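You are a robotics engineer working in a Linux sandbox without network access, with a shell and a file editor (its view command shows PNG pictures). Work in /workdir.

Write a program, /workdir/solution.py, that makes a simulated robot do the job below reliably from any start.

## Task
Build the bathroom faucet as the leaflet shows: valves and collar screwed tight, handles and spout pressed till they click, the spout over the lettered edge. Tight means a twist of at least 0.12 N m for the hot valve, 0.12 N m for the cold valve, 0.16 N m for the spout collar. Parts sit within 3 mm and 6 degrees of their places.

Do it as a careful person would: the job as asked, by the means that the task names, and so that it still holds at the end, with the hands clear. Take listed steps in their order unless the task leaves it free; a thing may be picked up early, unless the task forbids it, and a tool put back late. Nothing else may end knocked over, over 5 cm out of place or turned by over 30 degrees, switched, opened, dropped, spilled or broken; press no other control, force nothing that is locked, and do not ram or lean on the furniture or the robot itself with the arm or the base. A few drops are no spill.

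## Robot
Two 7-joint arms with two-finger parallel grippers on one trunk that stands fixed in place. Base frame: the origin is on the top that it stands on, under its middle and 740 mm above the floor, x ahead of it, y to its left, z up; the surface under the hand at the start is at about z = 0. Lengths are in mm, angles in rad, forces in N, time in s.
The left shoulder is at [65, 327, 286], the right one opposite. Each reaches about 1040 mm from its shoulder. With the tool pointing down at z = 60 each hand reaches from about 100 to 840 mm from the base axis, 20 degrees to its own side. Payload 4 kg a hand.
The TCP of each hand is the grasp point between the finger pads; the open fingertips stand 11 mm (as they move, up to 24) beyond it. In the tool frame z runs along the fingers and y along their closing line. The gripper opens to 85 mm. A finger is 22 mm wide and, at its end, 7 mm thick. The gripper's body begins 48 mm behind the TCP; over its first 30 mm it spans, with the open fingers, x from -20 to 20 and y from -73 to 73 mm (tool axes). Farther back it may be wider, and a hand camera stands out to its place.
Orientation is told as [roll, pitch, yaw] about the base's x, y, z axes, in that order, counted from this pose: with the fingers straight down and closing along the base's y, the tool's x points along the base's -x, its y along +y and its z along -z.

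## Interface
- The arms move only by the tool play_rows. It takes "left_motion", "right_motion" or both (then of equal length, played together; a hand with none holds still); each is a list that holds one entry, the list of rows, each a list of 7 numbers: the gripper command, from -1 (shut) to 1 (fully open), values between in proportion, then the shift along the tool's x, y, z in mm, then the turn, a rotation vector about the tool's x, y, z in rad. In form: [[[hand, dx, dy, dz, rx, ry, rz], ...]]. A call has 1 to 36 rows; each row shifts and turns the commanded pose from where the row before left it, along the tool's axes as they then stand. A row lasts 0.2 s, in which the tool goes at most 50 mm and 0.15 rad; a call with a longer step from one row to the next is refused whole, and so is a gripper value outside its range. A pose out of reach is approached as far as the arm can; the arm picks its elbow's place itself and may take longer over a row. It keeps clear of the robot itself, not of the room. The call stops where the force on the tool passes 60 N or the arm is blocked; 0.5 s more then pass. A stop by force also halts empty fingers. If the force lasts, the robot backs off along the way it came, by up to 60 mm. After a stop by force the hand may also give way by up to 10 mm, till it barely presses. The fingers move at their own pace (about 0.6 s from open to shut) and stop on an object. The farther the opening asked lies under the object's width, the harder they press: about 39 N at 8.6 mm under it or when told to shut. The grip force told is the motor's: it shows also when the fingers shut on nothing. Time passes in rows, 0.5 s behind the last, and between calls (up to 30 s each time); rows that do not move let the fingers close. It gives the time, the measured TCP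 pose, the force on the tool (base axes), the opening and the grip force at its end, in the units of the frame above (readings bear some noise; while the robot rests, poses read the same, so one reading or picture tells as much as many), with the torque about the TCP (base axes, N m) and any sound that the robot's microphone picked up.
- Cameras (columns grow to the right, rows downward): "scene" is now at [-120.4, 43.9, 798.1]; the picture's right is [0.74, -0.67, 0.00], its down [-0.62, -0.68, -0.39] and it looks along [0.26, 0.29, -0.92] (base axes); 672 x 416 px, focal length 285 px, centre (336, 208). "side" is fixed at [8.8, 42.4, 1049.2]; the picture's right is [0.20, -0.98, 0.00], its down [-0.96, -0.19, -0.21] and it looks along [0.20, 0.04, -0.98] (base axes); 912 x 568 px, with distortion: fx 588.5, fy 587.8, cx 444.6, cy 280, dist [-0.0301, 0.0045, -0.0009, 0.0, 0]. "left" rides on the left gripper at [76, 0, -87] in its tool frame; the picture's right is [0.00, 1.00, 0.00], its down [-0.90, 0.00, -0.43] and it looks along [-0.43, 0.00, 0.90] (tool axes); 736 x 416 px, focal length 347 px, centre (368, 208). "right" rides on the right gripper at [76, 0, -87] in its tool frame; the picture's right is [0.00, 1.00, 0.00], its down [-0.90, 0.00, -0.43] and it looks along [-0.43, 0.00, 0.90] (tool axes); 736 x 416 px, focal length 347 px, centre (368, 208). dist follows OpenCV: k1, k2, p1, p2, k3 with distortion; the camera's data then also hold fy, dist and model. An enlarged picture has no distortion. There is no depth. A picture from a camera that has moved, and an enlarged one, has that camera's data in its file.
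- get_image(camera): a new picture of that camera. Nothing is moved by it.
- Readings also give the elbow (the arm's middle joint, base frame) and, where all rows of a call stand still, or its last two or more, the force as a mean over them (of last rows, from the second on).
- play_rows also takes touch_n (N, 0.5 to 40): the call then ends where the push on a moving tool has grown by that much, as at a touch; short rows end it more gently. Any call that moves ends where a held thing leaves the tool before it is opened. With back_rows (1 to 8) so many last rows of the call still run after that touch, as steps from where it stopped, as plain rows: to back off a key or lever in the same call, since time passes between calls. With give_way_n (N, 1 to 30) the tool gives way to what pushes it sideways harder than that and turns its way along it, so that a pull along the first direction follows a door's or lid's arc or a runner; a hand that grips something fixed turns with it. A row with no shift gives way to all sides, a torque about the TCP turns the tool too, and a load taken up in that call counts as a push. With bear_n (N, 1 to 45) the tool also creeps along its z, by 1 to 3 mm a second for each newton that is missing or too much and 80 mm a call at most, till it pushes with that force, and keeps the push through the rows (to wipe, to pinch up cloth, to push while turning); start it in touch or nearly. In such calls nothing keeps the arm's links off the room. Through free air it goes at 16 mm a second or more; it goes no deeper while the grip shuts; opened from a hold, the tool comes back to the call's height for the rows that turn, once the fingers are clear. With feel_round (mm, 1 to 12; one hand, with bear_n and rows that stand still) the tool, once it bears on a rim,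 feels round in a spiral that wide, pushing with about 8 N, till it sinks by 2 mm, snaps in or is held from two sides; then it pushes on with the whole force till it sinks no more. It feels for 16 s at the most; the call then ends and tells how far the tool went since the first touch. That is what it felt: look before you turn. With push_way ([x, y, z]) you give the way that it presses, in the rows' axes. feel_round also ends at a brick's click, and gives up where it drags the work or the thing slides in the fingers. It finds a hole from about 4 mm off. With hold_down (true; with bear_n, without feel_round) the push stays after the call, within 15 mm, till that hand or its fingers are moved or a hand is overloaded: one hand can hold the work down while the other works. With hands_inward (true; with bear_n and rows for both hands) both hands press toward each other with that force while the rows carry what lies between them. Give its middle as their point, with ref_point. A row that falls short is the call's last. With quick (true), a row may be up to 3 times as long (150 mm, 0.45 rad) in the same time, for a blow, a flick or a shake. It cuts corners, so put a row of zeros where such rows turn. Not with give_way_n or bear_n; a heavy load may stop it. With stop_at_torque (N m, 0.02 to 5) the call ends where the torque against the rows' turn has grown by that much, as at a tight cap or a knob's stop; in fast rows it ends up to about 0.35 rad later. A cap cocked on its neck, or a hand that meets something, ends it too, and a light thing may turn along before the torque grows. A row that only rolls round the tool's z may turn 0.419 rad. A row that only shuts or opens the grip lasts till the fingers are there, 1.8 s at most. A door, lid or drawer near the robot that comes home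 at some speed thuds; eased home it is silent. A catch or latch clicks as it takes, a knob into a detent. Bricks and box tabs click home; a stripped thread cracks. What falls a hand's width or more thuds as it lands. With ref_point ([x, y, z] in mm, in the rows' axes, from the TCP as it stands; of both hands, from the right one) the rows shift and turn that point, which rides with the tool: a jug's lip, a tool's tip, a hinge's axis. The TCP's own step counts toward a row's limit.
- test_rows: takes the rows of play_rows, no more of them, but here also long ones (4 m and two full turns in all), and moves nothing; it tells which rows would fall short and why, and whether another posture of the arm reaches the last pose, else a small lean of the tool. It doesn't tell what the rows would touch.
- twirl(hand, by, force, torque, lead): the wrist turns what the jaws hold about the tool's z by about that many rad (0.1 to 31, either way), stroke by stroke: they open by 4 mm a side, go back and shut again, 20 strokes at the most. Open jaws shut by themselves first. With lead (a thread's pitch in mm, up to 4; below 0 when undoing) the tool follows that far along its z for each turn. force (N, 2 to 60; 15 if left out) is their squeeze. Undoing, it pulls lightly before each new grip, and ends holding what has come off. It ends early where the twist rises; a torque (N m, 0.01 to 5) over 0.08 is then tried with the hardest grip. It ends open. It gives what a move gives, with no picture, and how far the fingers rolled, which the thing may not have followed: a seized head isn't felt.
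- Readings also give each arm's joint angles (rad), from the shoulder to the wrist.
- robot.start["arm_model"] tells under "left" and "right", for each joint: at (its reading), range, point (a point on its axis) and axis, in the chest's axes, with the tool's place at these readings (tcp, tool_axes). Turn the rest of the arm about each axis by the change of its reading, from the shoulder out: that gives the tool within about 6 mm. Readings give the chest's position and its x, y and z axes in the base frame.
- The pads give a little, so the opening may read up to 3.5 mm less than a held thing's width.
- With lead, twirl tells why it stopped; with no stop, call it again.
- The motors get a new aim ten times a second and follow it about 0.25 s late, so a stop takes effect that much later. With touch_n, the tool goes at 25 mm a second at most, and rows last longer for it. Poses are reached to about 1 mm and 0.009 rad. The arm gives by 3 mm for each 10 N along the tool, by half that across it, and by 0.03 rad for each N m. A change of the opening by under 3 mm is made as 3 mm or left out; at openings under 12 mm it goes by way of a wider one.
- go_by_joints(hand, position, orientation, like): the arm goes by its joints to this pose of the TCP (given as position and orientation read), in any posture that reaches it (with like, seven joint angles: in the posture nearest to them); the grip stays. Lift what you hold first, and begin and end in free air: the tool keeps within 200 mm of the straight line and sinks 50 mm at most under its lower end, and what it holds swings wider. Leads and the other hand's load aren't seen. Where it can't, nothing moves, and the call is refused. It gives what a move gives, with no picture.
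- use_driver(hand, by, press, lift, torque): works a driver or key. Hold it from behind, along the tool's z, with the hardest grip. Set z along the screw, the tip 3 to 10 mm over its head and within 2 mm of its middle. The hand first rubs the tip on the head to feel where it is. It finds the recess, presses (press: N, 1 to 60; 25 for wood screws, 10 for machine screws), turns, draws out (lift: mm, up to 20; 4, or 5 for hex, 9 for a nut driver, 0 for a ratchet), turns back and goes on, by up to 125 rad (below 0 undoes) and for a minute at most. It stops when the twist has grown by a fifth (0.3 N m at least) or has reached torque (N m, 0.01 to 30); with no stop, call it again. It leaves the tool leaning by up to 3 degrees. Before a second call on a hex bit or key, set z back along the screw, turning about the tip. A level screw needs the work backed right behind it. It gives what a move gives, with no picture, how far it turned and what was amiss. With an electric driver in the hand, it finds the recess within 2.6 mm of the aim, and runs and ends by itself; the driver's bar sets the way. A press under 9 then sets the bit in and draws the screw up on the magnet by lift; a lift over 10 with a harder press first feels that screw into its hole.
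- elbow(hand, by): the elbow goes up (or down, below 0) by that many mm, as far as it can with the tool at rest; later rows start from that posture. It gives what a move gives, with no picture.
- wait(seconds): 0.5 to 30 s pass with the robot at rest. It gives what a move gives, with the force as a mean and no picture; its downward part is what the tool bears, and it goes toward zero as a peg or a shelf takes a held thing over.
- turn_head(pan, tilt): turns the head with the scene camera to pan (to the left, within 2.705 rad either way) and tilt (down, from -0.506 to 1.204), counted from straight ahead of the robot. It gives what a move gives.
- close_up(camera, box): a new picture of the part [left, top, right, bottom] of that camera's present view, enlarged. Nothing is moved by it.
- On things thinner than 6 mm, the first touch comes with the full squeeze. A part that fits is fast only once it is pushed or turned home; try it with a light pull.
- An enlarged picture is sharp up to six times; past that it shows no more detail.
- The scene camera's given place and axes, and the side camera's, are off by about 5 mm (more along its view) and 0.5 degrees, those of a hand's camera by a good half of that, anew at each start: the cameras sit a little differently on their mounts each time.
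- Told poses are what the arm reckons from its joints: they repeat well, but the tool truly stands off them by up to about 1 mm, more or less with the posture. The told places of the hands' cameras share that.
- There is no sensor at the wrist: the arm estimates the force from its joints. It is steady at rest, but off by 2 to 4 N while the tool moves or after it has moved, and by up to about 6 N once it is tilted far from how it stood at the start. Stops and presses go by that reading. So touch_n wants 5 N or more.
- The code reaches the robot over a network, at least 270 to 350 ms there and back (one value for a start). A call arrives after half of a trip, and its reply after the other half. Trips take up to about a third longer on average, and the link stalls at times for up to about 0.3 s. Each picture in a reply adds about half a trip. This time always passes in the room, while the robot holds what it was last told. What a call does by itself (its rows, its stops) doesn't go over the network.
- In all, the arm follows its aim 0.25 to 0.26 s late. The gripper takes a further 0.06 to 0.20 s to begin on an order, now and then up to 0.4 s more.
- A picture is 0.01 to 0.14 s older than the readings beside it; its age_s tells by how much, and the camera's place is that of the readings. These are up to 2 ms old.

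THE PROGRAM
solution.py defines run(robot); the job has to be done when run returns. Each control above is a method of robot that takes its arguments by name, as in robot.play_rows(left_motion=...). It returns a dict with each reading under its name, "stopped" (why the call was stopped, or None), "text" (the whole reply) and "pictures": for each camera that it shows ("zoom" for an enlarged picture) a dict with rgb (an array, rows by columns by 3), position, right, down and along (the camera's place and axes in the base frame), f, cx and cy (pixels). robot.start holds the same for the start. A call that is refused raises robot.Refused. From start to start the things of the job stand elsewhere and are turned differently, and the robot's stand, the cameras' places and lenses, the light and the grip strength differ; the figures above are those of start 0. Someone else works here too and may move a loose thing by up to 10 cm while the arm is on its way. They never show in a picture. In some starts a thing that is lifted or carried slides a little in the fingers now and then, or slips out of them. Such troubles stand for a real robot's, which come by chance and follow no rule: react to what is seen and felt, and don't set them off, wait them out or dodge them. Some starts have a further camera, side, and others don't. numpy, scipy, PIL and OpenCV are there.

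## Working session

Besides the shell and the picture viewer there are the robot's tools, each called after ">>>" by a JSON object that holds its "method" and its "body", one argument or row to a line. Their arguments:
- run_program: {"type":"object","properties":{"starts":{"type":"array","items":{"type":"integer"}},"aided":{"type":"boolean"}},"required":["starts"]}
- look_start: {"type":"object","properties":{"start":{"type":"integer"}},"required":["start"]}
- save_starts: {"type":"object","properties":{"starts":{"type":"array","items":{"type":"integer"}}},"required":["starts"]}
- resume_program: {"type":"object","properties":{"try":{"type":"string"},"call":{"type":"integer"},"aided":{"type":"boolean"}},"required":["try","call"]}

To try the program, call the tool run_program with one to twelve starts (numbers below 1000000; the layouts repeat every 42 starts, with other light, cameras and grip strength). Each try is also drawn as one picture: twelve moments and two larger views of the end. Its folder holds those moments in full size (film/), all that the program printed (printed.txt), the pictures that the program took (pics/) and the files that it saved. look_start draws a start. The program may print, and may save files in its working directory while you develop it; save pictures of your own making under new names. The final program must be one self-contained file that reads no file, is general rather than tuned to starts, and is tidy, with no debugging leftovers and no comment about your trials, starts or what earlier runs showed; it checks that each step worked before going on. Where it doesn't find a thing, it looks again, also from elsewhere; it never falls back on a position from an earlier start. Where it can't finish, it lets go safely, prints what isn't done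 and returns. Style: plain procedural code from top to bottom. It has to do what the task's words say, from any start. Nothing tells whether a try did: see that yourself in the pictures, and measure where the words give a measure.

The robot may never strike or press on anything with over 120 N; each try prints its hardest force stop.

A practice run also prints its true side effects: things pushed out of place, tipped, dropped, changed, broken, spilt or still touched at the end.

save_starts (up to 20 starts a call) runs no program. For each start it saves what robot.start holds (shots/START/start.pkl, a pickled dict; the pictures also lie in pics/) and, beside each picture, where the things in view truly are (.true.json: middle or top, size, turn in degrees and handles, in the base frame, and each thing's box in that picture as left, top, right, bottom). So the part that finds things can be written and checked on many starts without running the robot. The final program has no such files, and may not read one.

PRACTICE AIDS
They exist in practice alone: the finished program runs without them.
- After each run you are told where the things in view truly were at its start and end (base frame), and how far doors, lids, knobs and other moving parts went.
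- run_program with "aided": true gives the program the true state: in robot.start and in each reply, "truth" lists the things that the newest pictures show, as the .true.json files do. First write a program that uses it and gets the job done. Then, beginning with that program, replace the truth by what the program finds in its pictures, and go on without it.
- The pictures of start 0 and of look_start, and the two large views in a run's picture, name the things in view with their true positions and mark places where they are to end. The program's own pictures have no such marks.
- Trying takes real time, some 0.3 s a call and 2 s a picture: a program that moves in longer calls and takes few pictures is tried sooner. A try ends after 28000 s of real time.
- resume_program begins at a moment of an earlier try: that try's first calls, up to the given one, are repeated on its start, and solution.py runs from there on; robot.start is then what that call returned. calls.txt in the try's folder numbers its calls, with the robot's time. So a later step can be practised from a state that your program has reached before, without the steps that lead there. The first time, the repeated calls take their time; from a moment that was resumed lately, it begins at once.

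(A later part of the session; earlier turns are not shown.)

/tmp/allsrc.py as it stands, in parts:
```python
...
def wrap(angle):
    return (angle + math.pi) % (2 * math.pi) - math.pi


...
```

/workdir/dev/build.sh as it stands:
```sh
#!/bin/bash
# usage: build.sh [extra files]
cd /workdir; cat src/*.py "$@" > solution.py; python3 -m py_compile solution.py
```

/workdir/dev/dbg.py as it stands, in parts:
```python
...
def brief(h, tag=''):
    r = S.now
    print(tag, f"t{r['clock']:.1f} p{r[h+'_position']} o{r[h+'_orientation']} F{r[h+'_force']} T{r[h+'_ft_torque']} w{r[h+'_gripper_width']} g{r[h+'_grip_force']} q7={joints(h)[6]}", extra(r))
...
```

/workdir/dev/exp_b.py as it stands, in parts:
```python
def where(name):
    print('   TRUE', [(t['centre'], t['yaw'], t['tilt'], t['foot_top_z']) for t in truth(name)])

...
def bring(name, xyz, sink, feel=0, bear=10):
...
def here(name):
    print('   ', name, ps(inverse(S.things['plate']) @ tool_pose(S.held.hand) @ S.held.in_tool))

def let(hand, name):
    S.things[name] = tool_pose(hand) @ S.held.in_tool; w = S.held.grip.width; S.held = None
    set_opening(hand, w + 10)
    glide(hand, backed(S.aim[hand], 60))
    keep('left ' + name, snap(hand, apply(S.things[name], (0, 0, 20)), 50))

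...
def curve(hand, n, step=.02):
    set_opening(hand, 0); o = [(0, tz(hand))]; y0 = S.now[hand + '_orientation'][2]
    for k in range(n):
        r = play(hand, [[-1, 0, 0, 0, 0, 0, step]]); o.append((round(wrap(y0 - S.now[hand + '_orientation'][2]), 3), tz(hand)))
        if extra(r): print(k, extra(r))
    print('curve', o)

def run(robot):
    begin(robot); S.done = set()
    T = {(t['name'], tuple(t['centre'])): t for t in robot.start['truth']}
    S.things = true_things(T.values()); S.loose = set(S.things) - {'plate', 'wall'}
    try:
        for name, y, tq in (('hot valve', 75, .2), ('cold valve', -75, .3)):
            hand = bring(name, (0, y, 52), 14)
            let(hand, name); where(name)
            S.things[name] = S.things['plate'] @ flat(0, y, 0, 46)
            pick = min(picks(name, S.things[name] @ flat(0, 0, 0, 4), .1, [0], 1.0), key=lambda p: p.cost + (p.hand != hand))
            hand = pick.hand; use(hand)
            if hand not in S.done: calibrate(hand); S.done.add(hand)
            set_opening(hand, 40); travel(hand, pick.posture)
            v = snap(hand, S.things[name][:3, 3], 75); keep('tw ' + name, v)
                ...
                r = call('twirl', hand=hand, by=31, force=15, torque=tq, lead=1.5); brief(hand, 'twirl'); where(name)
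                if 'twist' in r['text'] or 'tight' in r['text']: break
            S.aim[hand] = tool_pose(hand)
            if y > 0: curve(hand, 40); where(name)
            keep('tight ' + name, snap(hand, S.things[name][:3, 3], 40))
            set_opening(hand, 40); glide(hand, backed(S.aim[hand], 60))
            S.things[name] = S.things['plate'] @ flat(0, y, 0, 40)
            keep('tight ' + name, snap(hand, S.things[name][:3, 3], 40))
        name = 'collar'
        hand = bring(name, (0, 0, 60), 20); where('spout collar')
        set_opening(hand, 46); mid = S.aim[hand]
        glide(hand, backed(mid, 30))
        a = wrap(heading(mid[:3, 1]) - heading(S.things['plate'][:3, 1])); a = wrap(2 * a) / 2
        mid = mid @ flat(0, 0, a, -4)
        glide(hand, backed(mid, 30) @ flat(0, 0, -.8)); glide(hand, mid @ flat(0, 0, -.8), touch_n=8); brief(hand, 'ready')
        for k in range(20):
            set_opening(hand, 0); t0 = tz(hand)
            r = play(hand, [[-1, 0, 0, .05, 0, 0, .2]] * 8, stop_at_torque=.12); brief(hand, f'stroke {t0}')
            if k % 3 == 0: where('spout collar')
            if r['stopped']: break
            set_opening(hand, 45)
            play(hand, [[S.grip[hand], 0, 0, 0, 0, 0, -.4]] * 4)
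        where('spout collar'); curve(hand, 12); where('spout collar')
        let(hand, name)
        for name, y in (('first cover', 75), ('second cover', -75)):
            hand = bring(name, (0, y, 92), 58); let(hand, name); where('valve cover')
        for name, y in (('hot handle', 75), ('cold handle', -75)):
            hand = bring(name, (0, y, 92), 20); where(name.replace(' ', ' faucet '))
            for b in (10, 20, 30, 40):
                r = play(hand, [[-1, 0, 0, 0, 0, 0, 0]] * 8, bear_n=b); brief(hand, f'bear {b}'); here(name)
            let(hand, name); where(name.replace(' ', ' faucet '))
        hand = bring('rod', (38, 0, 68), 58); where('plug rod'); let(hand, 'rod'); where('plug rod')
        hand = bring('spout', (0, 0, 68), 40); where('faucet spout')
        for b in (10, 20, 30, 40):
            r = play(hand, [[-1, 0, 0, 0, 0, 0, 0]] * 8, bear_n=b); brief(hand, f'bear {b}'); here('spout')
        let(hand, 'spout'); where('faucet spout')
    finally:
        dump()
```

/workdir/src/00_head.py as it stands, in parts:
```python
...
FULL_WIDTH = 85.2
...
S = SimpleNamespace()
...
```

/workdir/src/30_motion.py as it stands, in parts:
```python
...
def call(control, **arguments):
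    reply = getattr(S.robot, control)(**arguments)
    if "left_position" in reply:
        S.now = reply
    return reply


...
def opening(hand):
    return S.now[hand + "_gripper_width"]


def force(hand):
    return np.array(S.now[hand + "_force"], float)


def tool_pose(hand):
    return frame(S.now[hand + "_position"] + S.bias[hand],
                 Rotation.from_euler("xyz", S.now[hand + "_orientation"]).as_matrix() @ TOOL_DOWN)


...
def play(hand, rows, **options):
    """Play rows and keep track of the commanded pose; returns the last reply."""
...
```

```bash
cd /workdir && R=runs/012_start8; sed 's/the force on the tool changed by as much as was asked; the commanded pose now lies on the row.s line, as far along as the tool got/TOUCH/' $R/printed.txt | cut -c1-700 | grep -v '^lift\|^plate' | head -100
```

```text
cal 12
mount right [-1.55  0.17  0.47] [ 2.44 -2.72 -0.49] 0.6907567 [302.55 227.88   0.  ] z[   0.    0. 1000.] yaw0.001 42.1
see hot valve [370.61 418.18  11.35] z[-179.97 -983.67    0.  ] yaw-1.752 d [-0.35 -1.34 -0.15] 0.65
at t55.5 p[364.8, 389.6, 27.0] o[-0.005, 0.656, -1.761] F[2.0, -0.4, -0.2] T[-0.03, 0.16, 0.26] w37.6 g0.0 q7=0.953 
grip t56.9 p[364.8, 389.6, 27.3] o[-0.005, 0.658, -1.761] F[1.9, -0.4, -0.1] T[-0.01, 0.16, 0.26] w26.8 g36.6 q7=0.953 
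held [14.19 -0.35 31.42] z[-791.18    6.19 -611.55] yaw-3.142 -> [14.32  0.03 31.86] z[-793.69   -1.48 -608.34] yaw-3.142 0.7963629
touch t72.4 p[305.9, 291.1, 77.5] o[0.007, -0.916, 1.827] F[0.2, 1.5, 1.1] T[-0.21, -0.14, 0.13] w26.8 g36.9 q7=-0.667 stopped in row 1 (right hand): TOUCH
    hot valve [-0.15 77.6  46.12] z[ -1.02  -3.63 999.99] yaw1.831
   TRUE [([302.0, 305.0, 72.0], -165.0, 0, [46.0, 98.0])]
at t88.6 p[301.2, 305.0, 84.3] o[-0.002, 0.004, 2.88] F[1.5, -0.2, -0.3] T[0.05, 0.08, 0.1] w39.6 g0.0 q7=-1.471 
twirl t148.8 p[301.9, 304.7, 82.3] o[0.003, 0.009, 1.482] F[1.3, -1.7, -0.1] T[0.12, 0.29, -0.02] w39.6 g0.2 q7=-2.744 fingers rolled: 13.963 | strokes: 5
   TRUE [([302.0, 305.0, 69.0], 115.0, 0, [43.0, 95.0])]
twirl t214.3 p[302.2, 304.9, 81.2] o[-0.003, -0.012, -2.328] F[0.8, -1.6, -0.7] T[0.12, 0.03, -0.11] w40.4 g0.0 q7=-0.422 fingers rolled: 11.013 | strokes: 6 | stopped: the twist at the wrist rose to the torque asked for
   TRUE [([302.0, 305.0, 66.0], -162.0, 0, [40.0, 92.0])]
curve [(0, -0.11), (0.012, 0.11), (0.035, 0.11), (0.053, 0.15), (0.068, 0.32), (0.088, 0.26), (0.11, 0.25), (0.133, 0.22), (0.149, 0.23), (0.173, 0.15), (0.19, 0.19), (0.217, 0.17), (0.236, 0.14), (0.257, 0.11), (0.278, 0.1), (0.301, 0.03), (0.316, 0.03), (0.34, 0.01), (0.358, 0.01), (0.377, -0.08), (0.398, -0.12), (0.419, -0.11), (0.44, -0.1), (0.467, -0.16), (0.487, -0.12), (0.506, -0.02), (0.519, 0.07), (0.536, 0.22), (0.548, 0.36), (0.562, 0.52), (0.576, 0.68), (0.592, 0.8), (0.616, 0.83), (0.634, 0.84), (0.658, 0.76), (0.679, 0.73), (0.7, 0.72), (0.719, 0.7), (0.742, 0.73), (0.76, 0.72), (0.782, 0.67)]
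   TRUE [([302.0, 305.0, 66.0], -165.0, 0, [40.0, 92.0])]
cal 12
mount left [ 0.49 -1.9  -2.08] [-1.51 -3.08 -1.84] 0.5284418 [302.71 230.29   0.  ] z[   0.    0. 1000.] yaw0.001 293.4
see cold valve [130.01 530.18  11.29] z[ 742.69 -669.64    0.  ] yaw-0.734 d [ 1.33 -0.22 -0.21] 0.8
at t316.7 p[153.7, 507.9, 25.5] o[0.007, 0.92, -0.726] F[1.3, 2.4, 0.7] T[-0.32, 0.13, 0.27] w37.6 g0.1 q7=-2.67 
grip t318.1 p[153.6, 508.0, 25.5] o[0.009, 0.92, -0.726] F[1.2, 2.6, 0.8] T[-0.32, 0.15, 0.27] w26.8 g36.0 q7=-2.67 
held [ 8.71 -0.59 34.65] z[-605.8    -0.56 -795.62] yaw3.142 -> [ 8.2   0.03 34.83] z[-605.73   -6.09 -795.66] yaw3.142 0.85446113
touch t337.3 p[315.4, 151.5, 79.7] o[-0.002, -0.651, 2.882] F[-1.7, -0.9, 0.8] T[0.09, -0.09, 0.0] w26.8 g36.5 q7=-0.145 stopped in row 1 (left hand): TOUCH
    cold valve [  0.38 -74.62  46.57] z[  -0.05   -1.06 1000.  ] yaw2.880
   TRUE [([302.0, 155.0, 72.0], -105.0, 0, [46.0, 98.0])]
at t352.1 p[301.5, 155.3, 85.1] o[0.0, 0.002, -2.096] F[1.6, 0.1, -1.7] T[0.05, 0.32, 0.07] w39.6 g0.1 q7=-1.623 
twirl t417.4 p[302.3, 155.5, 80.3] o[-0.012, -0.003, -1.225] F[-1.5, 0.0, -0.1] T[0.05, -0.2, -0.06] w38.8 g0.1 q7=2.642 fingers rolled: 17.977 | strokes: 6
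   TRUE [([302.0, 155.0, 68.0], -61.0, 0, [42.0, 94.0])]
twirl t467.1 p[302.1, 155.3, 78.9] o[0.0, 0.012, 1.281] F[-0.5, -0.4, -0.1] T[0.11, -0.16, -0.08] w37.2 g0.1 q7=0.702 fingers rolled: 6.859 | strokes: 5 | stopped: the twist at the wrist rose to the torque asked for
   TRUE [([302.0, 155.0, 66.0], -105.0, 0, [40.0, 92.0])]
see collar [401.41 299.54  -0.3 ] z[   0.    0. 1000.] yaw0.000 d [ 0.41 -1.46 -0.3 ] 0.76
at t489.7 p[401.2, 301.6, 28.6] o[0.0, 0.0, 2.618] F[0.7, -1.6, 0.2] T[0.23, -0.06, -0.06] w49.2 g0.1 q7=-1.599 
grip t491.6 p[400.8, 301.3, 29.0] o[-0.004, 0.0, 2.616] F[1.4, -1.5, 1.6] T[0.28, -0.05, -0.07] w36.8 g36.5 q7=-1.599 
held [-0.19  0.43 29.52] z[   0.     -4.   -999.99] yaw3.142 -> [-0.06 -0.01 29.63] z[  -6.42   -4.01 -999.98] yaw3.142 0.6603478
touch t501.3 p[301.7, 229.7, 75.2] o[-0.009, 0.003, 2.625] F[0.0, -1.8, 1.0] T[0.17, -0.04, -0.01] w36.8 g36.9 q7=-1.686 stopped in row 1 (right hand): TOUCH
    collar [-0.83 -1.96 46.23] z[ -5.08  -2.86 999.98] yaw2.624
   TRUE [([302.0, 230.0, 60.0], 74.0, 0, [46.0, 73.0])]
ready t509.7 p[301.5, 230.1, 79.8] o[-0.004, 0.003, -2.346] F[0.8, -2.1, 0.9] T[0.22, 0.04, -0.01] w46.0 g0.1 q7=-0.534 
stroke 0.03 t514.0 p[302.1, 229.7, 79.7] o[-0.004, 0.002, 2.34] F[0.8, -4.8, 2.7] T[-0.02, -0.03, 0.02] w38.0 g37.0 q7=-1.922 
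   TRUE [([302.0, 230.0, 59.0], -17.0, 0, [46.0, 72.0])]
stroke -0.09 t523.0 p[302.7, 229.3, 79.2] o[0.0, 0.005, 2.967] F[2.0, -1.6, -0.2] T[0.06, 0.22, -0.18] w38.0 g36.5 q7=-1.801 stopped in row 6 (right hand): the torque grew by the amount asked; the commanded pose is now the measured one
   TRUE [([302.0, 230.0, 59.0], -73.0, 0, [46.0, 72.0])]
curve [(0, -0.17), (0.023, -0.14), (0.04, -0.14), (0.063, -0.1), (0.079, -0.13), (0.101, -0.08), (0.122, -0.02), (0.14, -0.03), (0.162, -0.06), (0.18, -0.08), (0.202, -0.05), (0.223, -0.03), (0.241, -0.05)]
   TRUE [([302.0, 230.0, 59.0], -87.0, 0, [45.0, 72.0])]
see first cover [520.58 551.08   0.44] z[   0.    0. 1000.] yaw0.000 d [0.58 1.08 0.44] 0.84
at t556.7 p[520.1, 550.3, 37.1] o[0.005, -0.002, 2.098] F[-1.0, -0.6, -0.3] T[0.09, -0.2, 0.04] w51.2 g0.0 q7=1.503 
grip t558.6 p[520.2, 550.3, 37.4] o[0.005, -0.002, 2.098] F[-1.0, -0.6, -0.2] T[0.09, -0.19, 0.07] w40.0 g36.3 q7=1.504 
held [-0.8   0.01 37.26] z[  -2.      5.   -999.99] yaw-3.142 -> [-0.75 -0.16 36.83] z[   -0.1      5.49 -1000.  ] yaw3.142 0.86849666
touch t569.4 p[302.2, 304.7, 75.2] o[0.004, 0.002, 1.574] F[-2.0, 0.6, -1.1] T[-0.07, -0.21, -0.06] w40.0 g36.2 q7=1.578 stopped in row 2 (left hand): TOUCH
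    first cover [-0.17 75.56 38.42] z[ -1.01   4.   999.99] yaw1.573
   TRUE [([303.0, 305.0, 57.0], -180.0, 0, [38.0, 75.0]), ([372.0, 525.0, 19.0], 55.0, 0, [0.0, 37.0])]
see second cover [372.14 525.66   0.5 ] z[   0.    0. 1000.] yaw0.000 d [0.14 0.66 0.5 ] 0.85
at t581.7 p[371.2, 525.1, 37.6] o[0.002, -0.005, 2.1] F[-1.0, 0.2, -3.6] T[-0.11, -0.06, -0.06] w50.0 g0.1 q7=1.62 
grip t583.1 p[371.3, 525.1, 37.7] o[0.002, -0.005, 2.1] F[-1.2, 0.2, -3.2] T[-0.1, -0.05, -0.06] w40.0 g36.7 q7=1.621 
held [-0.18 -0.44 37.16] z[  -5.      2.   -999.99] yaw3.142 -> [-0.11 -0.07 36.95] z[   -3.29     0.66 -1000.  ] yaw3.142 0.9111927
touch t595.3 p[301.7, 155.5, 75.3] o[0.003, -0.007, 1.043] F[0.6, 0.5, -0.7] T[-0.07, 0.17, -0.02] w40.0 g36.8 q7=1.485 stopped in row 2 (left hand): TOUCH
    second cover [  0.23 -74.54  36.95] z[  -0.15   -2.23 1000.  ] yaw1.042
   TRUE [([303.0, 305.0, 57.0], -180.0, 0, [38.0, 75.0]), ([302.0, 155.0, 57.0], -6.0, 0, [38.0, 75.0])]
see hot handle [419.2  189.69   0.12] z[   0.    0. 1000.] yaw0.000 d [ 0.2  -1.31  0.12] 0.97
at t617.0 p[419.2, 190.9, 28.8] o[0.002, -0.003, 2.623] F[-0.5, -1.2, 1.0] T[0.09, -0.21, -0.02] w48.0 g0.1 q7=-1.499 
grip t619.7 p[419.4, 191.2, 29.3] o[0.0, -0.003, 2.623] F[-0.7, -1.7, 2.7] T[0.1, -0.22, -0.05] w37.6 g37.1 q7=-1.499 
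held [-0.64  0.58 30.01] z[   -3.    -0. -1000.] yaw3.142 -> [-0.54 -0.01 29.88] z[   -0.34    -2.28 -1000.01] yaw-3.142 0.6645053
touch t628.4 p[302.1, 304.9, 107.8] o[0.0, -0.002, 2.88] F[-0.5, 0.1, 0.5] T[-0.11, -0.1, -0.13] w37.6 g36.2 q7=-1.471 stopped in row 1 (right hand): TOUCH
    hot handle [-0.84 73.3  77.35] z[  -0.97    0.26 1000.  ] yaw2.879
   TRUE [([302.0, 305.0, 91.0], 149.0, 0, [78.0, 104.0])]
bear 10 t631.8 p[302.2, 305.1, 107.7] o[-0.002, -0.002, 2.88] F[-1.8, -3.9, 9.2] T[-0.26, -0.04, -0.12] w37.6 g36.4 q7=-1.471 
    hot handle [-0.71 73.15 77.73] z[  -1.49   -1.67 1000.  ] yaw2.879
bear 20 t634.2 p[302.2, 305.1, 107.6] o[-0.004, -0.002, 2.881] F[-3.6, -8.6, 19.8] T[-0.39, 0.0, -0.13] w37.6 g37.0 q7=-1.471 
    hot handle [-0.69 73.21 77.63] z[ -2.    -3.6  999.99] yaw2.880
bear 30 t636.6 p[302.2, 305.1, 107.5] o[-0.004, -0.002, 2.881] F[-5.1, -12.8, 29.0] T[-0.52, 0.05, -0.12] w37.6 g37.0 q7=-1.47 
    hot handle [-0.69 73.21 77.53] z[ -2.    -3.6  999.99] yaw2.880
bear 40 t639.0 p[302.2, 304.6, 104.6] o[-0.005, -0.002, 2.88] F[-6.9, -18.3, 39.4] T[-0.51, 0.02, -0.16] w37.2 g36.2 q7=-1.471 heard: snap
    hot handle [-0.69 72.74 74.63] z[ -2.26  -4.57 999.99] yaw2.879
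   TRUE [([302.0, 305.0, 90.0], 149.0, 0, [77.0, 103.0])]
see cold handle [173.27   6.    -0.22] z[   0.    0. 1000.] yaw0.000 d [ 0.27 -2.   -0.22] 0.94
at t654.3 p[173.1, 7.6, 27.6] o[0.0, 0.003, 2.878] F[-0.5, -1.0, 0.5] T[0.03, -0.09, -0.04] w48.0 g0.1 q7=-1.539 
grip t656.3 p[173.0, 7.3, 28.2] o[-0.002, 0.003, 2.88] F[-0.5, -0.8, 0.3] T[0.02, -0.12, -0.03] w37.6 g36.3 q7=-1.539 
held [-0.43 -0.09 28.45] z[   3.     -2.   -999.99] yaw3.142 -> [-0.48  0.1  28.73] z[   5.56   -8.9  -999.96] yaw-3.142 0.6610991
touch t665.6 p[302.5, 155.1, 106.3] o[-0.005, -0.002, 2.616] F[-0.8, -0.2, 1.4] T[-0.08, -0.19, -0.12] w37.6 g37.3 q7=-1.632 stopped in row 1 (right hand): TOUCH
    cold handle [ -0.27 -76.41  77.82] z[  2.81  -5.11 999.98] yaw2.615
   TRUE [([302.0, 155.0, 91.0], 82.0, 0, [78.0, 104.0])]
bear 10 t669.0 p[302.6, 155.1, 106.1] o[-0.007, 0.0, 2.616] F[-2.0, -3.4, 9.5] T[-0.12, -0.16, -0.12] w37.6 g36.8 q7=-1.632 
    cold handle [  0.04 -76.33  78.29] z[  0.08  -5.83 999.98] yaw2.615
bear 20 t671.5 p[302.6, 155.1, 105.9] o[-0.007, -0.002, 2.616] F[-3.7, -6.7, 19.7] T[-0.26, -0.09, -0.12] w37.6 g37.2 q7=-1.632 
    cold handle [ -0.01 -76.3   78.09] z[  1.81  -6.84 999.98] yaw2.615
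bear 30 t673.9 p[302.2, 154.5, 105.1] o[-0.007, 0.0, 2.616] F[-5.3, -10.2, 29.8] T[-0.43, -0.05, -0.1] w37.6 g37.1 q7=-1.632 heard: snap
    cold handle [ -0.36 -76.93  77.29] z[  0.08  -5.83 999.98] yaw2.615
bear 40 t676.4 p[302.2, 154.6, 105.0] o[-0.009, 0.0, 2.616] F[-6.9, -13.4, 38.4] T[-0.47, -0.02, -0.08] w37.6 g36.7 q7=-1.632 
    cold handle [ -0.33 -76.78  77.19] z[ -0.93  -7.56 999.97] yaw2.615
   TRUE [([302.0, 155.0, 90.0], 82.0, 0, [77.0, 103.0])]
see rod [402.05 -69.27   4.02] z[   0.    0. 1000.] yaw0.000 d [ 0.05 -1.27  0.02] 0.81
at t690.7 p[401.9, -67.5, 84.3] o[0.0, 0.002, 2.616] F[1.6, -1.4, 1.4] T[0.19, 0.15, 0.01] w26.0 g0.1 q7=-1.18 
grip t691.9 p[401.8, -67.6, 84.1] o[0.0, 0.002, 2.616] F[1.7, -1.4, 1.5] T[0.22, 0.15, 0.01] w14.8 g36.2 q7=-1.18 
held [-0.43  0.58 80.92] z[    2.    -0. -1000.] yaw3.142 -> [-0.89  0.08 81.1 ] z[   9.22   -1.5  -999.97] yaw-3.142 0.86034846
touch t703.6 p[340.3, 229.9, 118.1] o[0.0, 0.002, 2.618] F[0.7, -0.9, 0.9] T[0.04, 0.02, -0.09] w14.8 g36.9 q7=-1.641 stopped in row 2 (right hand): TOUCH
    rod [37.37 -2.45 37.53] z[   0.   -0. 1000.] yaw2.617
   TRUE [([340.0, 230.0, 74.0], -79.0, 0, [38.0, 111.0])]
   TRUE [([340.0, 230.0, 74.0], -79.0, 0, [38.0, 111.0])]
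see spout [388.25   4.54   5.47] z[-34.35  -6.68 999.39] yaw-2.950 d [-0.07 -2.52 -0.03] 0.94
at t718.5 p[384.2, 5.1, 128.2] o[0.004, 0.002, -2.949] F[1.2, -1.5, 0.2] T[0.15, 0.09, -0.02] w25.6 g0.0 q7=-0.637 
```

View /workdir/runs/012_start8/film.png

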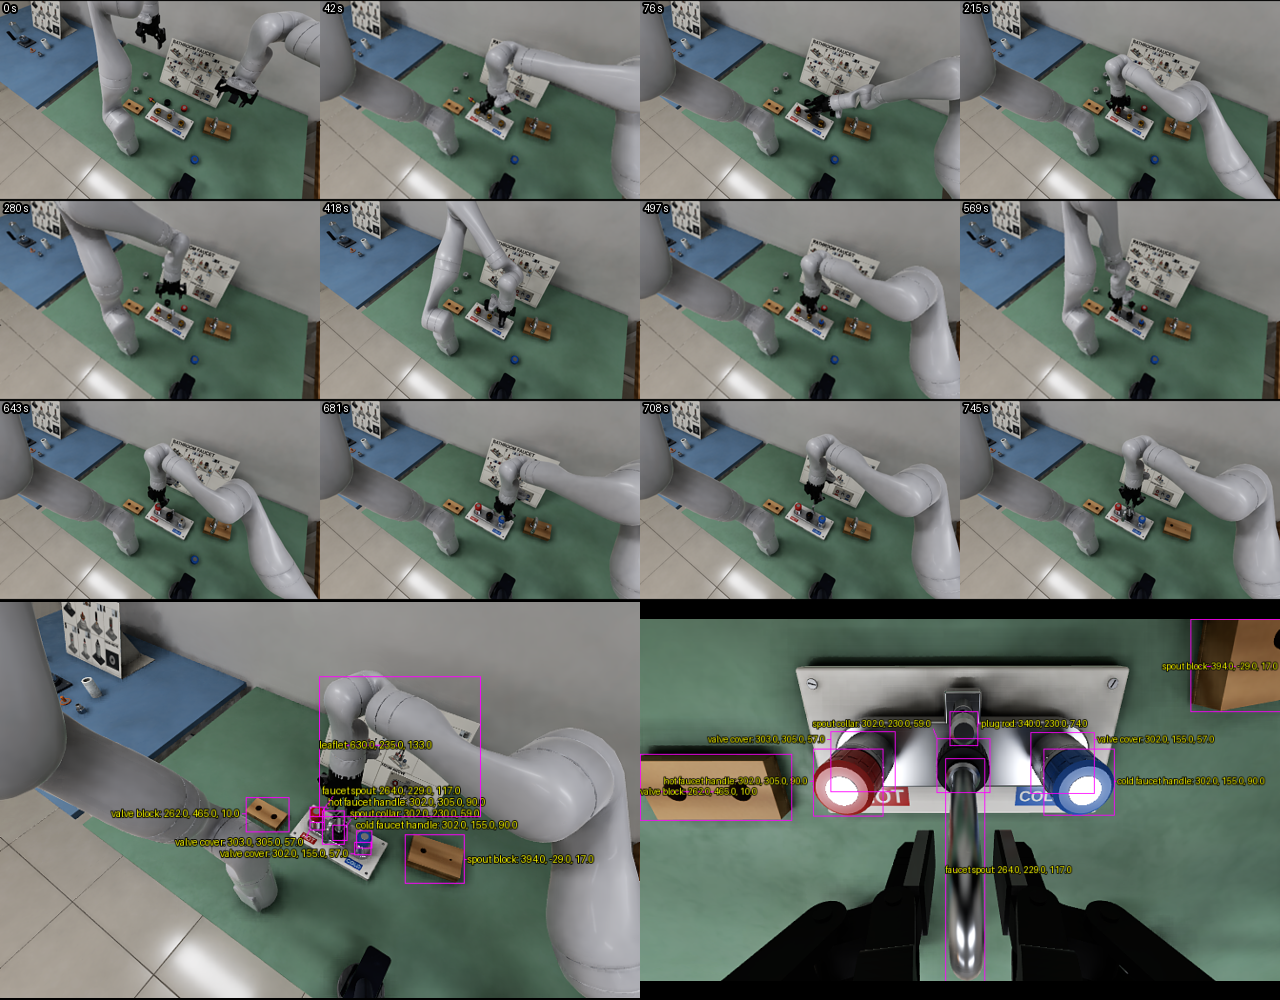

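```bash
cd /workdir
tail -22 runs/012_start8/calls.txt | head -20; grep -n ' 50[0-9]\.\| 51[0-9]\.' runs/012_start8/calls.txt
cat > solution.py <<'E'
import numpy as np
def run(robot):
    h='right'
    def b(r,tag): print(tag,r['clock'],r[h+'_position'],r[h+'_orientation'],r[h+'_force'],r[h+'_ft_torque'],r[h+'_gripper_width'],[l for l in r['text'].split('\n') if not l.startswith(('clock','left_','right_','chest','head','truth'))])
    def w(): print([(t['centre'],t['yaw'],t['tilt']) for t in robot.get_image(camera='scene')['truth'] if t['name']=='faucet spout'])
    print(robot.start.keys())
    for f in (10,15,20,25,30,35,40,45):
        r=robot.play_rows(right_motion=[[[-1,0,0,0,0,0,0]]*10],bear_n=f,give_way_n=2); b(r,f); w()
        if 'heard' in r['text']: break
    r=robot.play_rows(right_motion=[[[-.3,0,0,0,0,0,0]]]); w()
    robot.close_up(camera='right',box=[184,150,552,358])
E
```

```text
307 715.4 s close_up
308 716.6 s play_rows
309 718.5 s play_rows
310 719.7 s play_rows
311 720.9 s play_rows
312 721.2 s close_up
313 723.6 s go_by_joints
314 725.4 s go_by_joints
315 726.4 s play_rows
316 726.7 s close_up
317 728.0 s play_rows
318 730.4 s play_rows
319 730.7 s close_up
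320 731.2 s get_image
321 733.8 s play_rows
322 736.2 s play_rows
323 738.6 s play_rows
324 741.0 s play_rows
325 742.7 s play_rows
326 743.9 s play_rows
150:150 501.3 s play_rows
151:151 501.6 s close_up
152:152 502.1 s get_image
153:153 503.4 s play_rows
154:154 504.6 s play_rows
155:155 507.6 s play_rows
156:156 509.7 s play_rows
157:157 511.6 s play_rows
158:158 514.0 s play_rows
159:159 514.3 s get_image
160:160 516.1 s play_rows
161:161 518.2 s play_rows
```

>>> {"method": "resume_program", "body": {
  "try": "012_start8",
  "call": 320,
  "aided": true
}}

```text
start 8: the program ran to its end; ended at 764 s after 19 calls; force stops 0; side effects: none; picture: runs/013_start8/film.png
truly, at the start (base frame, mm): valve cover middle [520.0, 550.0, 19.0], turned -150.0 degrees; valve cover middle [372.0, 525.0, 19.0], turned 55.0 degrees; plug rod middle [402.0, -68.0, 41.0], turned -79.0 degrees; hot valve middle [366.0, 394.0, 12.0], turned -11.0 degrees; hot faucet handle middle [419.0, 191.0, 13.0], turned 134.0 degrees; cold valve middle [148.0, 513.0, 12.0], turned 48.0 degrees; cold faucet handle middle [173.0, 8.0, 13.0], turned 98.0 degrees; spout collar middle [401.0, 301.0, 13.0], turned 73.0 degrees; faucet spout middle [352.0, 0.0, 80.0], turned -79.0 degrees; spout block middle [394.0, -28.0, 17.0], turned -79.0 degrees; leaflet middle [630.0, 235.0, 133.0], turned -90.0 degrees; valve block middle [262.0, 465.0, 10.0], turned -90.0 degrees
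truly, at the end (base frame, mm): valve cover middle [302.0, 304.0, 57.0], turned -180.0 degrees; valve cover middle [302.0, 155.0, 57.0], turned -6.0 degrees; plug rod middle [340.0, 230.0, 74.0], turned -79.0 degrees; hot valve middle [302.0, 305.0, 66.0], turned -165.0 degrees; hot faucet handle middle [302.0, 305.0, 91.0], turned 150.0 degrees; cold valve middle [302.0, 155.0, 66.0], turned -105.0 degrees; cold faucet handle middle [302.0, 155.0, 90.0], turned 83.0 degrees; spout collar middle [302.0, 230.0, 59.0], turned -111.0 degrees; faucet spout middle [264.0, 230.0, 117.0], turned -90.0 degrees; valve block middle [262.0, 465.0, 10.0], turned -90.0 degrees; spout block middle [394.0, -28.0, 17.0], turned -79.0 degrees; leaflet middle [630.0, 235.0, 133.0], turned -90.0 degrees
dict_keys(['stopped', 'text', 'clock', 'left_position', 'left_orientation', 'left_force', 'left_ft_torque', 'left_gripper_width', 'left_grip_force', 'left_joint angles', 'left_elbow', 'right_position', 'right_orientation', 'right_force', 'right_ft_torque', 'right_gripper_width', 'right_grip_force', 'right_joint angles', 'right_elbow', 'chest position', 'chest axes', 'head pan, tilt', 'taken', 'truth', 'pictures', 'arm_model'])
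10 736.8 [302.2, 229.7, 166.2] [0.0, -0.028, -3.138] [0.4, -1.1, 7.6] [-0.07, 0.15, -0.01] 16.0 ["right joints allow a turn about the tool's z of: [2.269, -4.712]"]
[([268.0, 230.0, 118.0], -89.0, 0)]
15 740.1 [302.3, 229.9, 166.2] [0.004, -0.03, -3.14] [1.0, -0.9, 12.2] [0.0, 0.06, 0.01] 16.0 ["right joints allow a turn about the tool's z of: [2.269, -4.712]"]
[([268.0, 230.0, 118.0], -90.0, 0)]
20 743.4 [302.2, 229.7, 166.1] [0.0, -0.028, -3.14] [0.9, -1.2, 19.0] [-0.12, 0.17, 0.01] 16.0 ["right joints allow a turn about the tool's z of: [2.269, -4.712]"]
[([268.0, 230.0, 118.0], -90.0, 0)]
25 746.7 [302.1, 229.6, 166.1] [0.0, -0.028, -3.14] [2.0, -0.1, 23.0] [-0.22, 0.13, -0.01] 16.0 ["right joints allow a turn about the tool's z of: [2.269, -4.712]"]
[([268.0, 230.0, 118.0], -90.0, 0)]
30 750.0 [302.3, 229.7, 166.1] [-0.002, -0.029, -3.14] [0.7, -0.6, 28.5] [-0.23, 0.03, -0.03] 16.0 ["right joints allow a turn about the tool's z of: [2.269, -4.712]"]
[([268.0, 230.0, 118.0], -90.0, 0)]
35 753.4 [301.9, 229.6, 166.0] [-0.005, -0.03, 3.141] [2.4, 0.2, 33.2] [-0.29, 0.1, -0.05] 16.0 ["right joints allow a turn about the tool's z of: [2.269, -4.712]"]
[([268.0, 230.0, 118.0], -90.0, 0)]
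40 756.7 [301.0, 229.5, 146.3] [-0.007, -0.024, 3.142] [1.0, -0.7, 33.4] [-0.27, -0.04, -0.07] 16.0 ["right joints allow a turn about the tool's z of: [2.269, -4.712]"]
[([268.0, 230.0, 118.0], -90.0, 0)]
45 760.0 [300.8, 229.4, 134.6] [-0.01, -0.025, 3.142] [1.6, -2.0, 43.2] [-0.37, 0.08, 0.04] 16.0 ["right joints allow a turn about the tool's z of: [2.269, -4.712]"]
[([268.0, 230.0, 118.0], -90.0, 0)]
[([264.0, 230.0, 117.0], -90.0, 4)]
```

```bash
cd /workdir && cat > solution.py <<'E'
import numpy as np
def run(robot):
    h='right'
    def b(r,tag): print(tag,r['clock'],r[h+'_position'],r[h+'_orientation'],r[h+'_force'],r[h+'_ft_torque'],r[h+'_gripper_width'],[l for l in r['text'].split('\n') if not l.startswith(('clock','left_','right_','chest','head','truth','right j'))])
    def w(): print([(t['centre'],t['yaw'],t['foot_top_z']) for t in robot.get_image(camera='scene')['truth'] if t['name']=='spout collar'])
    y0=robot.start[h+'_orientation'][2]
    n=0
    for k in range(24):
        r=robot.twirl(hand=h,by=1.3,force=15,torque=.4,lead=1.5); b(r,k); w()
        d=(r[h+'_orientation'][2]-y0+np.pi)%(2*np.pi)-np.pi
        g=2*r[h+'_gripper_width']/85.2-1
        if 'twist' in r['text']:
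            n+=1
            if n==2: break
        robot.play_rows(right_motion=[[[g,0,0,0,0,0,d/5]]*5])
    r=robot.play_rows(right_motion=[[[g,0,0,0,0,0,d/5]]*5])
    r=robot.play_rows(right_motion=[[[-1,0,0,0,0,0,0]]]);o=[(r[h+'_orientation'][2],r[h+'_ft_torque'][2])]
    for k in range(14):
        r=robot.play_rows(right_motion=[[[-1,0,0,0,0,0,.02]]]);o.append((r[h+'_orientation'][2],r[h+'_ft_torque'][2]))
        if 'heard' in r['text']: b(r,k)
    print(o);w()
    r=robot.play_rows(right_motion=[[[g,0,0,0,0,0,0]]]);b(r,'open')
E
```

```text
(no output)
```

>>> {"method": "resume_program", "body": {
  "try": "012_start8",
  "call": 156,
  "aided": true
}}

```text
start 8: the program ran to its end; ended at 746 s after 80 calls; force stops 0; side effects: none; picture: runs/014_start8/film.png
truly, at the start (base frame, mm): valve cover middle [520.0, 550.0, 19.0], turned -150.0 degrees; valve cover middle [372.0, 525.0, 19.0], turned 55.0 degrees; plug rod middle [402.0, -68.0, 41.0], turned -79.0 degrees; hot valve middle [366.0, 394.0, 12.0], turned -11.0 degrees; hot faucet handle middle [419.0, 191.0, 13.0], turned 134.0 degrees; cold valve middle [148.0, 513.0, 12.0], turned 48.0 degrees; cold faucet handle middle [173.0, 8.0, 13.0], turned 98.0 degrees; spout collar middle [401.0, 301.0, 13.0], turned 73.0 degrees; faucet spout middle [352.0, 0.0, 80.0], turned -79.0 degrees; spout block middle [394.0, -28.0, 17.0], turned -79.0 degrees; leaflet middle [630.0, 235.0, 133.0], turned -90.0 degrees; valve block middle [262.0, 465.0, 10.0], turned -90.0 degrees
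truly, at the end (base frame, mm): valve cover middle [520.0, 550.0, 19.0], turned -150.0 degrees; valve cover middle [372.0, 525.0, 19.0], turned 55.0 degrees; plug rod middle [402.0, -68.0, 41.0], turned -79.0 degrees; hot valve middle [302.0, 305.0, 66.0], turned -165.0 degrees; hot faucet handle middle [419.0, 191.0, 13.0], turned 134.0 degrees; cold valve middle [302.0, 155.0, 66.0], turned -105.0 degrees; cold faucet handle middle [173.0, 8.0, 13.0], turned 98.0 degrees; spout collar middle [302.0, 230.0, 52.0], turned 73.0 degrees; faucet spout middle [352.0, 0.0, 80.0], turned -79.0 degrees; valve block middle [262.0, 465.0, 10.0], turned -90.0 degrees; spout block middle [394.0, -28.0, 17.0], turned -79.0 degrees; leaflet middle [630.0, 235.0, 133.0], turned -90.0 degrees
 [302.6, 228.9, 75.9] [-0.004, 0.002, 2.637] [0.0, -1.4, -0.7] [0.32, -0.07, -0.23] 56.8 ['fingers rolled: 1.292', 'strokes: 2']
[([302.0, 230.0, 55.0], -27.0, [42.0, 68.0])]
11 625.0 [301.9, 229.6, 75.7] [-0.005, 0.005, 2.646] [0.5, -0.4, -0.3] [0.07, 0.01, -0.12] 55.2 ['fingers rolled: 1.292', 'strokes: 2']
[([302.0, 230.0, 55.0], -102.0, [41.0, 68.0])]
12 635.2 [302.4, 228.9, 75.2] [-0.005, 0.002, 2.635] [0.1, -1.4, -1.1] [0.07, 0.0, -0.1] 56.8 ['fingers rolled: 1.292', 'strokes: 2']
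[([302.0, 230.0, 54.0], -176.0, [41.0, 67.0])]
13 645.1 [302.1, 229.1, 74.9] [-0.007, 0.005, 2.639] [-0.6, -0.6, -0.8] [0.08, -0.04, -0.15] 55.2 ['fingers rolled: 1.292', 'strokes: 2']
[([302.0, 230.0, 54.0], 109.0, [41.0, 67.0])]
14 655.2 [301.8, 228.8, 74.5] [-0.005, 0.002, 2.639] [-0.1, -0.9, -0.5] [0.02, -0.05, -0.09] 56.8 ['fingers rolled: 1.292', 'strokes: 2']
[([302.0, 230.0, 53.0], 34.0, [40.0, 67.0])]
15 665.0 [302.2, 229.1, 74.5] [-0.007, 0.002, 2.639] [1.0, 0.1, -2.1] [-0.19, 0.1, -0.21] 55.2 ['fingers rolled: 1.292', 'strokes: 2']
[([302.0, 230.0, 53.0], -41.0, [40.0, 66.0])]
16 674.8 [302.2, 229.0, 74.0] [-0.005, 0.002, 2.636] [-0.6, 0.4, -0.7] [-0.08, -0.1, -0.18] 56.8 ['fingers rolled: 1.292', 'strokes: 2']
[([302.0, 230.0, 53.0], -115.0, [39.0, 66.0])]
17 684.7 [302.3, 228.9, 73.4] [-0.007, 0.002, 2.642] [1.0, -1.9, -0.8] [0.25, 0.09, -0.1] 55.2 ['fingers rolled: 1.292', 'strokes: 2']
[([302.0, 230.0, 52.0], 170.0, [39.0, 65.0])]
18 694.6 [301.7, 229.5, 73.5] [-0.005, 0.002, 2.634] [0.6, -0.9, -0.4] [0.05, 0.04, -0.09] 56.8 ['fingers rolled: 1.292', 'strokes: 2']
[([302.0, 230.0, 52.0], 96.0, [38.0, 65.0])]
19 709.8 [302.7, 229.2, 73.6] [0.0, 0.007, -2.738] [0.5, -0.6, -1.1] [-0.01, 0.0, -0.03] 55.6 ['fingers rolled: 0.192', 'strokes: 2', 'stopped: the twist at the wrist rose to the torque asked for']
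[([302.0, 230.0, 52.0], 73.0, [38.0, 65.0])]
20 725.5 [302.6, 229.4, 73.6] [0.0, 0.011, -2.644] [1.3, -1.6, -0.9] [0.23, 0.07, -0.2] 57.2 ['fingers rolled: 0.209', 'strokes: 2', 'stopped: the twist at the wrist rose to the torque asked for']
[([302.0, 230.0, 52.0], 74.0, [38.0, 65.0])]
[(-2.344, -0.11), (-2.353, 0.2), (-2.363, 0.4), (-2.386, 0.36), (-2.412, 0.29), (-2.43, 0.29), (-2.454, 0.31), (-2.47, 0.25), (-2.492, 0.21), (-2.513, 0.18), (-2.532, 0.17), (-2.552, 0.19), (-2.576, 0.04), (-2.601, 0.03), (-2.618, 0.02)]
[([302.0, 230.0, 52.0], 73.0, [38.0, 65.0])]
open 746.0 [302.3, 229.3, 73.5] [0.002, 0.01, -2.623] [0.2, -0.8, -0.4] [0.06, 0.01, -0.1] 57.2 []
```

```bash
cd /workdir
python3 - <<'E'
s=open('dev/exp_b.py').read()
a=s.index("        for name, y, tq in");b=s.index("        name = 'collar'")
s=s[:a]+s[b:]
a=s.index("        for k in range(20):");b=s.index("        hand = bring('rod'")
s=s[:a]+'''        y0 = S.now[hand + '_orientation'][2]
        for k in range(24):
            r = call('twirl', hand=hand, by=1.6, force=15, torque=.35, lead=2)
            S.grip[hand] = 2 * opening(hand) / FULL_WIDTH - 1; S.aim[hand] = tool_pose(hand)
            if 'twist' in r['text']: break
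            play(hand, [[S.grip[hand], 0, 0, 0, 0, 0, wrap(r[hand + '_orientation'][2] - y0) / 4]] * 4)
        brief(hand, k); where('spout collar')
        let(hand, name)
'''+s[b:]
s=s.replace("hand = bring('spout', (0, 0, 68), 40)","hand = bring('spout', (0, 0, 64), 40)").replace("for b in (10, 20, 30, 40):\n            r = play(hand, [[-1, 0, 0, 0, 0, 0, 0]] * 8, bear_n=b); brief(hand, f'bear {b}'); here('spout')","for b in (10, 15, 20, 25, 30, 35, 40, 45):\n            r = play(hand, [[-1, 0, 0, 0, 0, 0, 0]] * 8, bear_n=b, give_way_n=2); brief(hand, f'bear {b}'); here('spout')\n            if 'heard' in r['text']: break")
open('dev/exp_d.py','w').write(s)
E
dev/build.sh dev/dbg.py dev/exp_lib.py dev/exp_d.py
```

```text
(no output)
```

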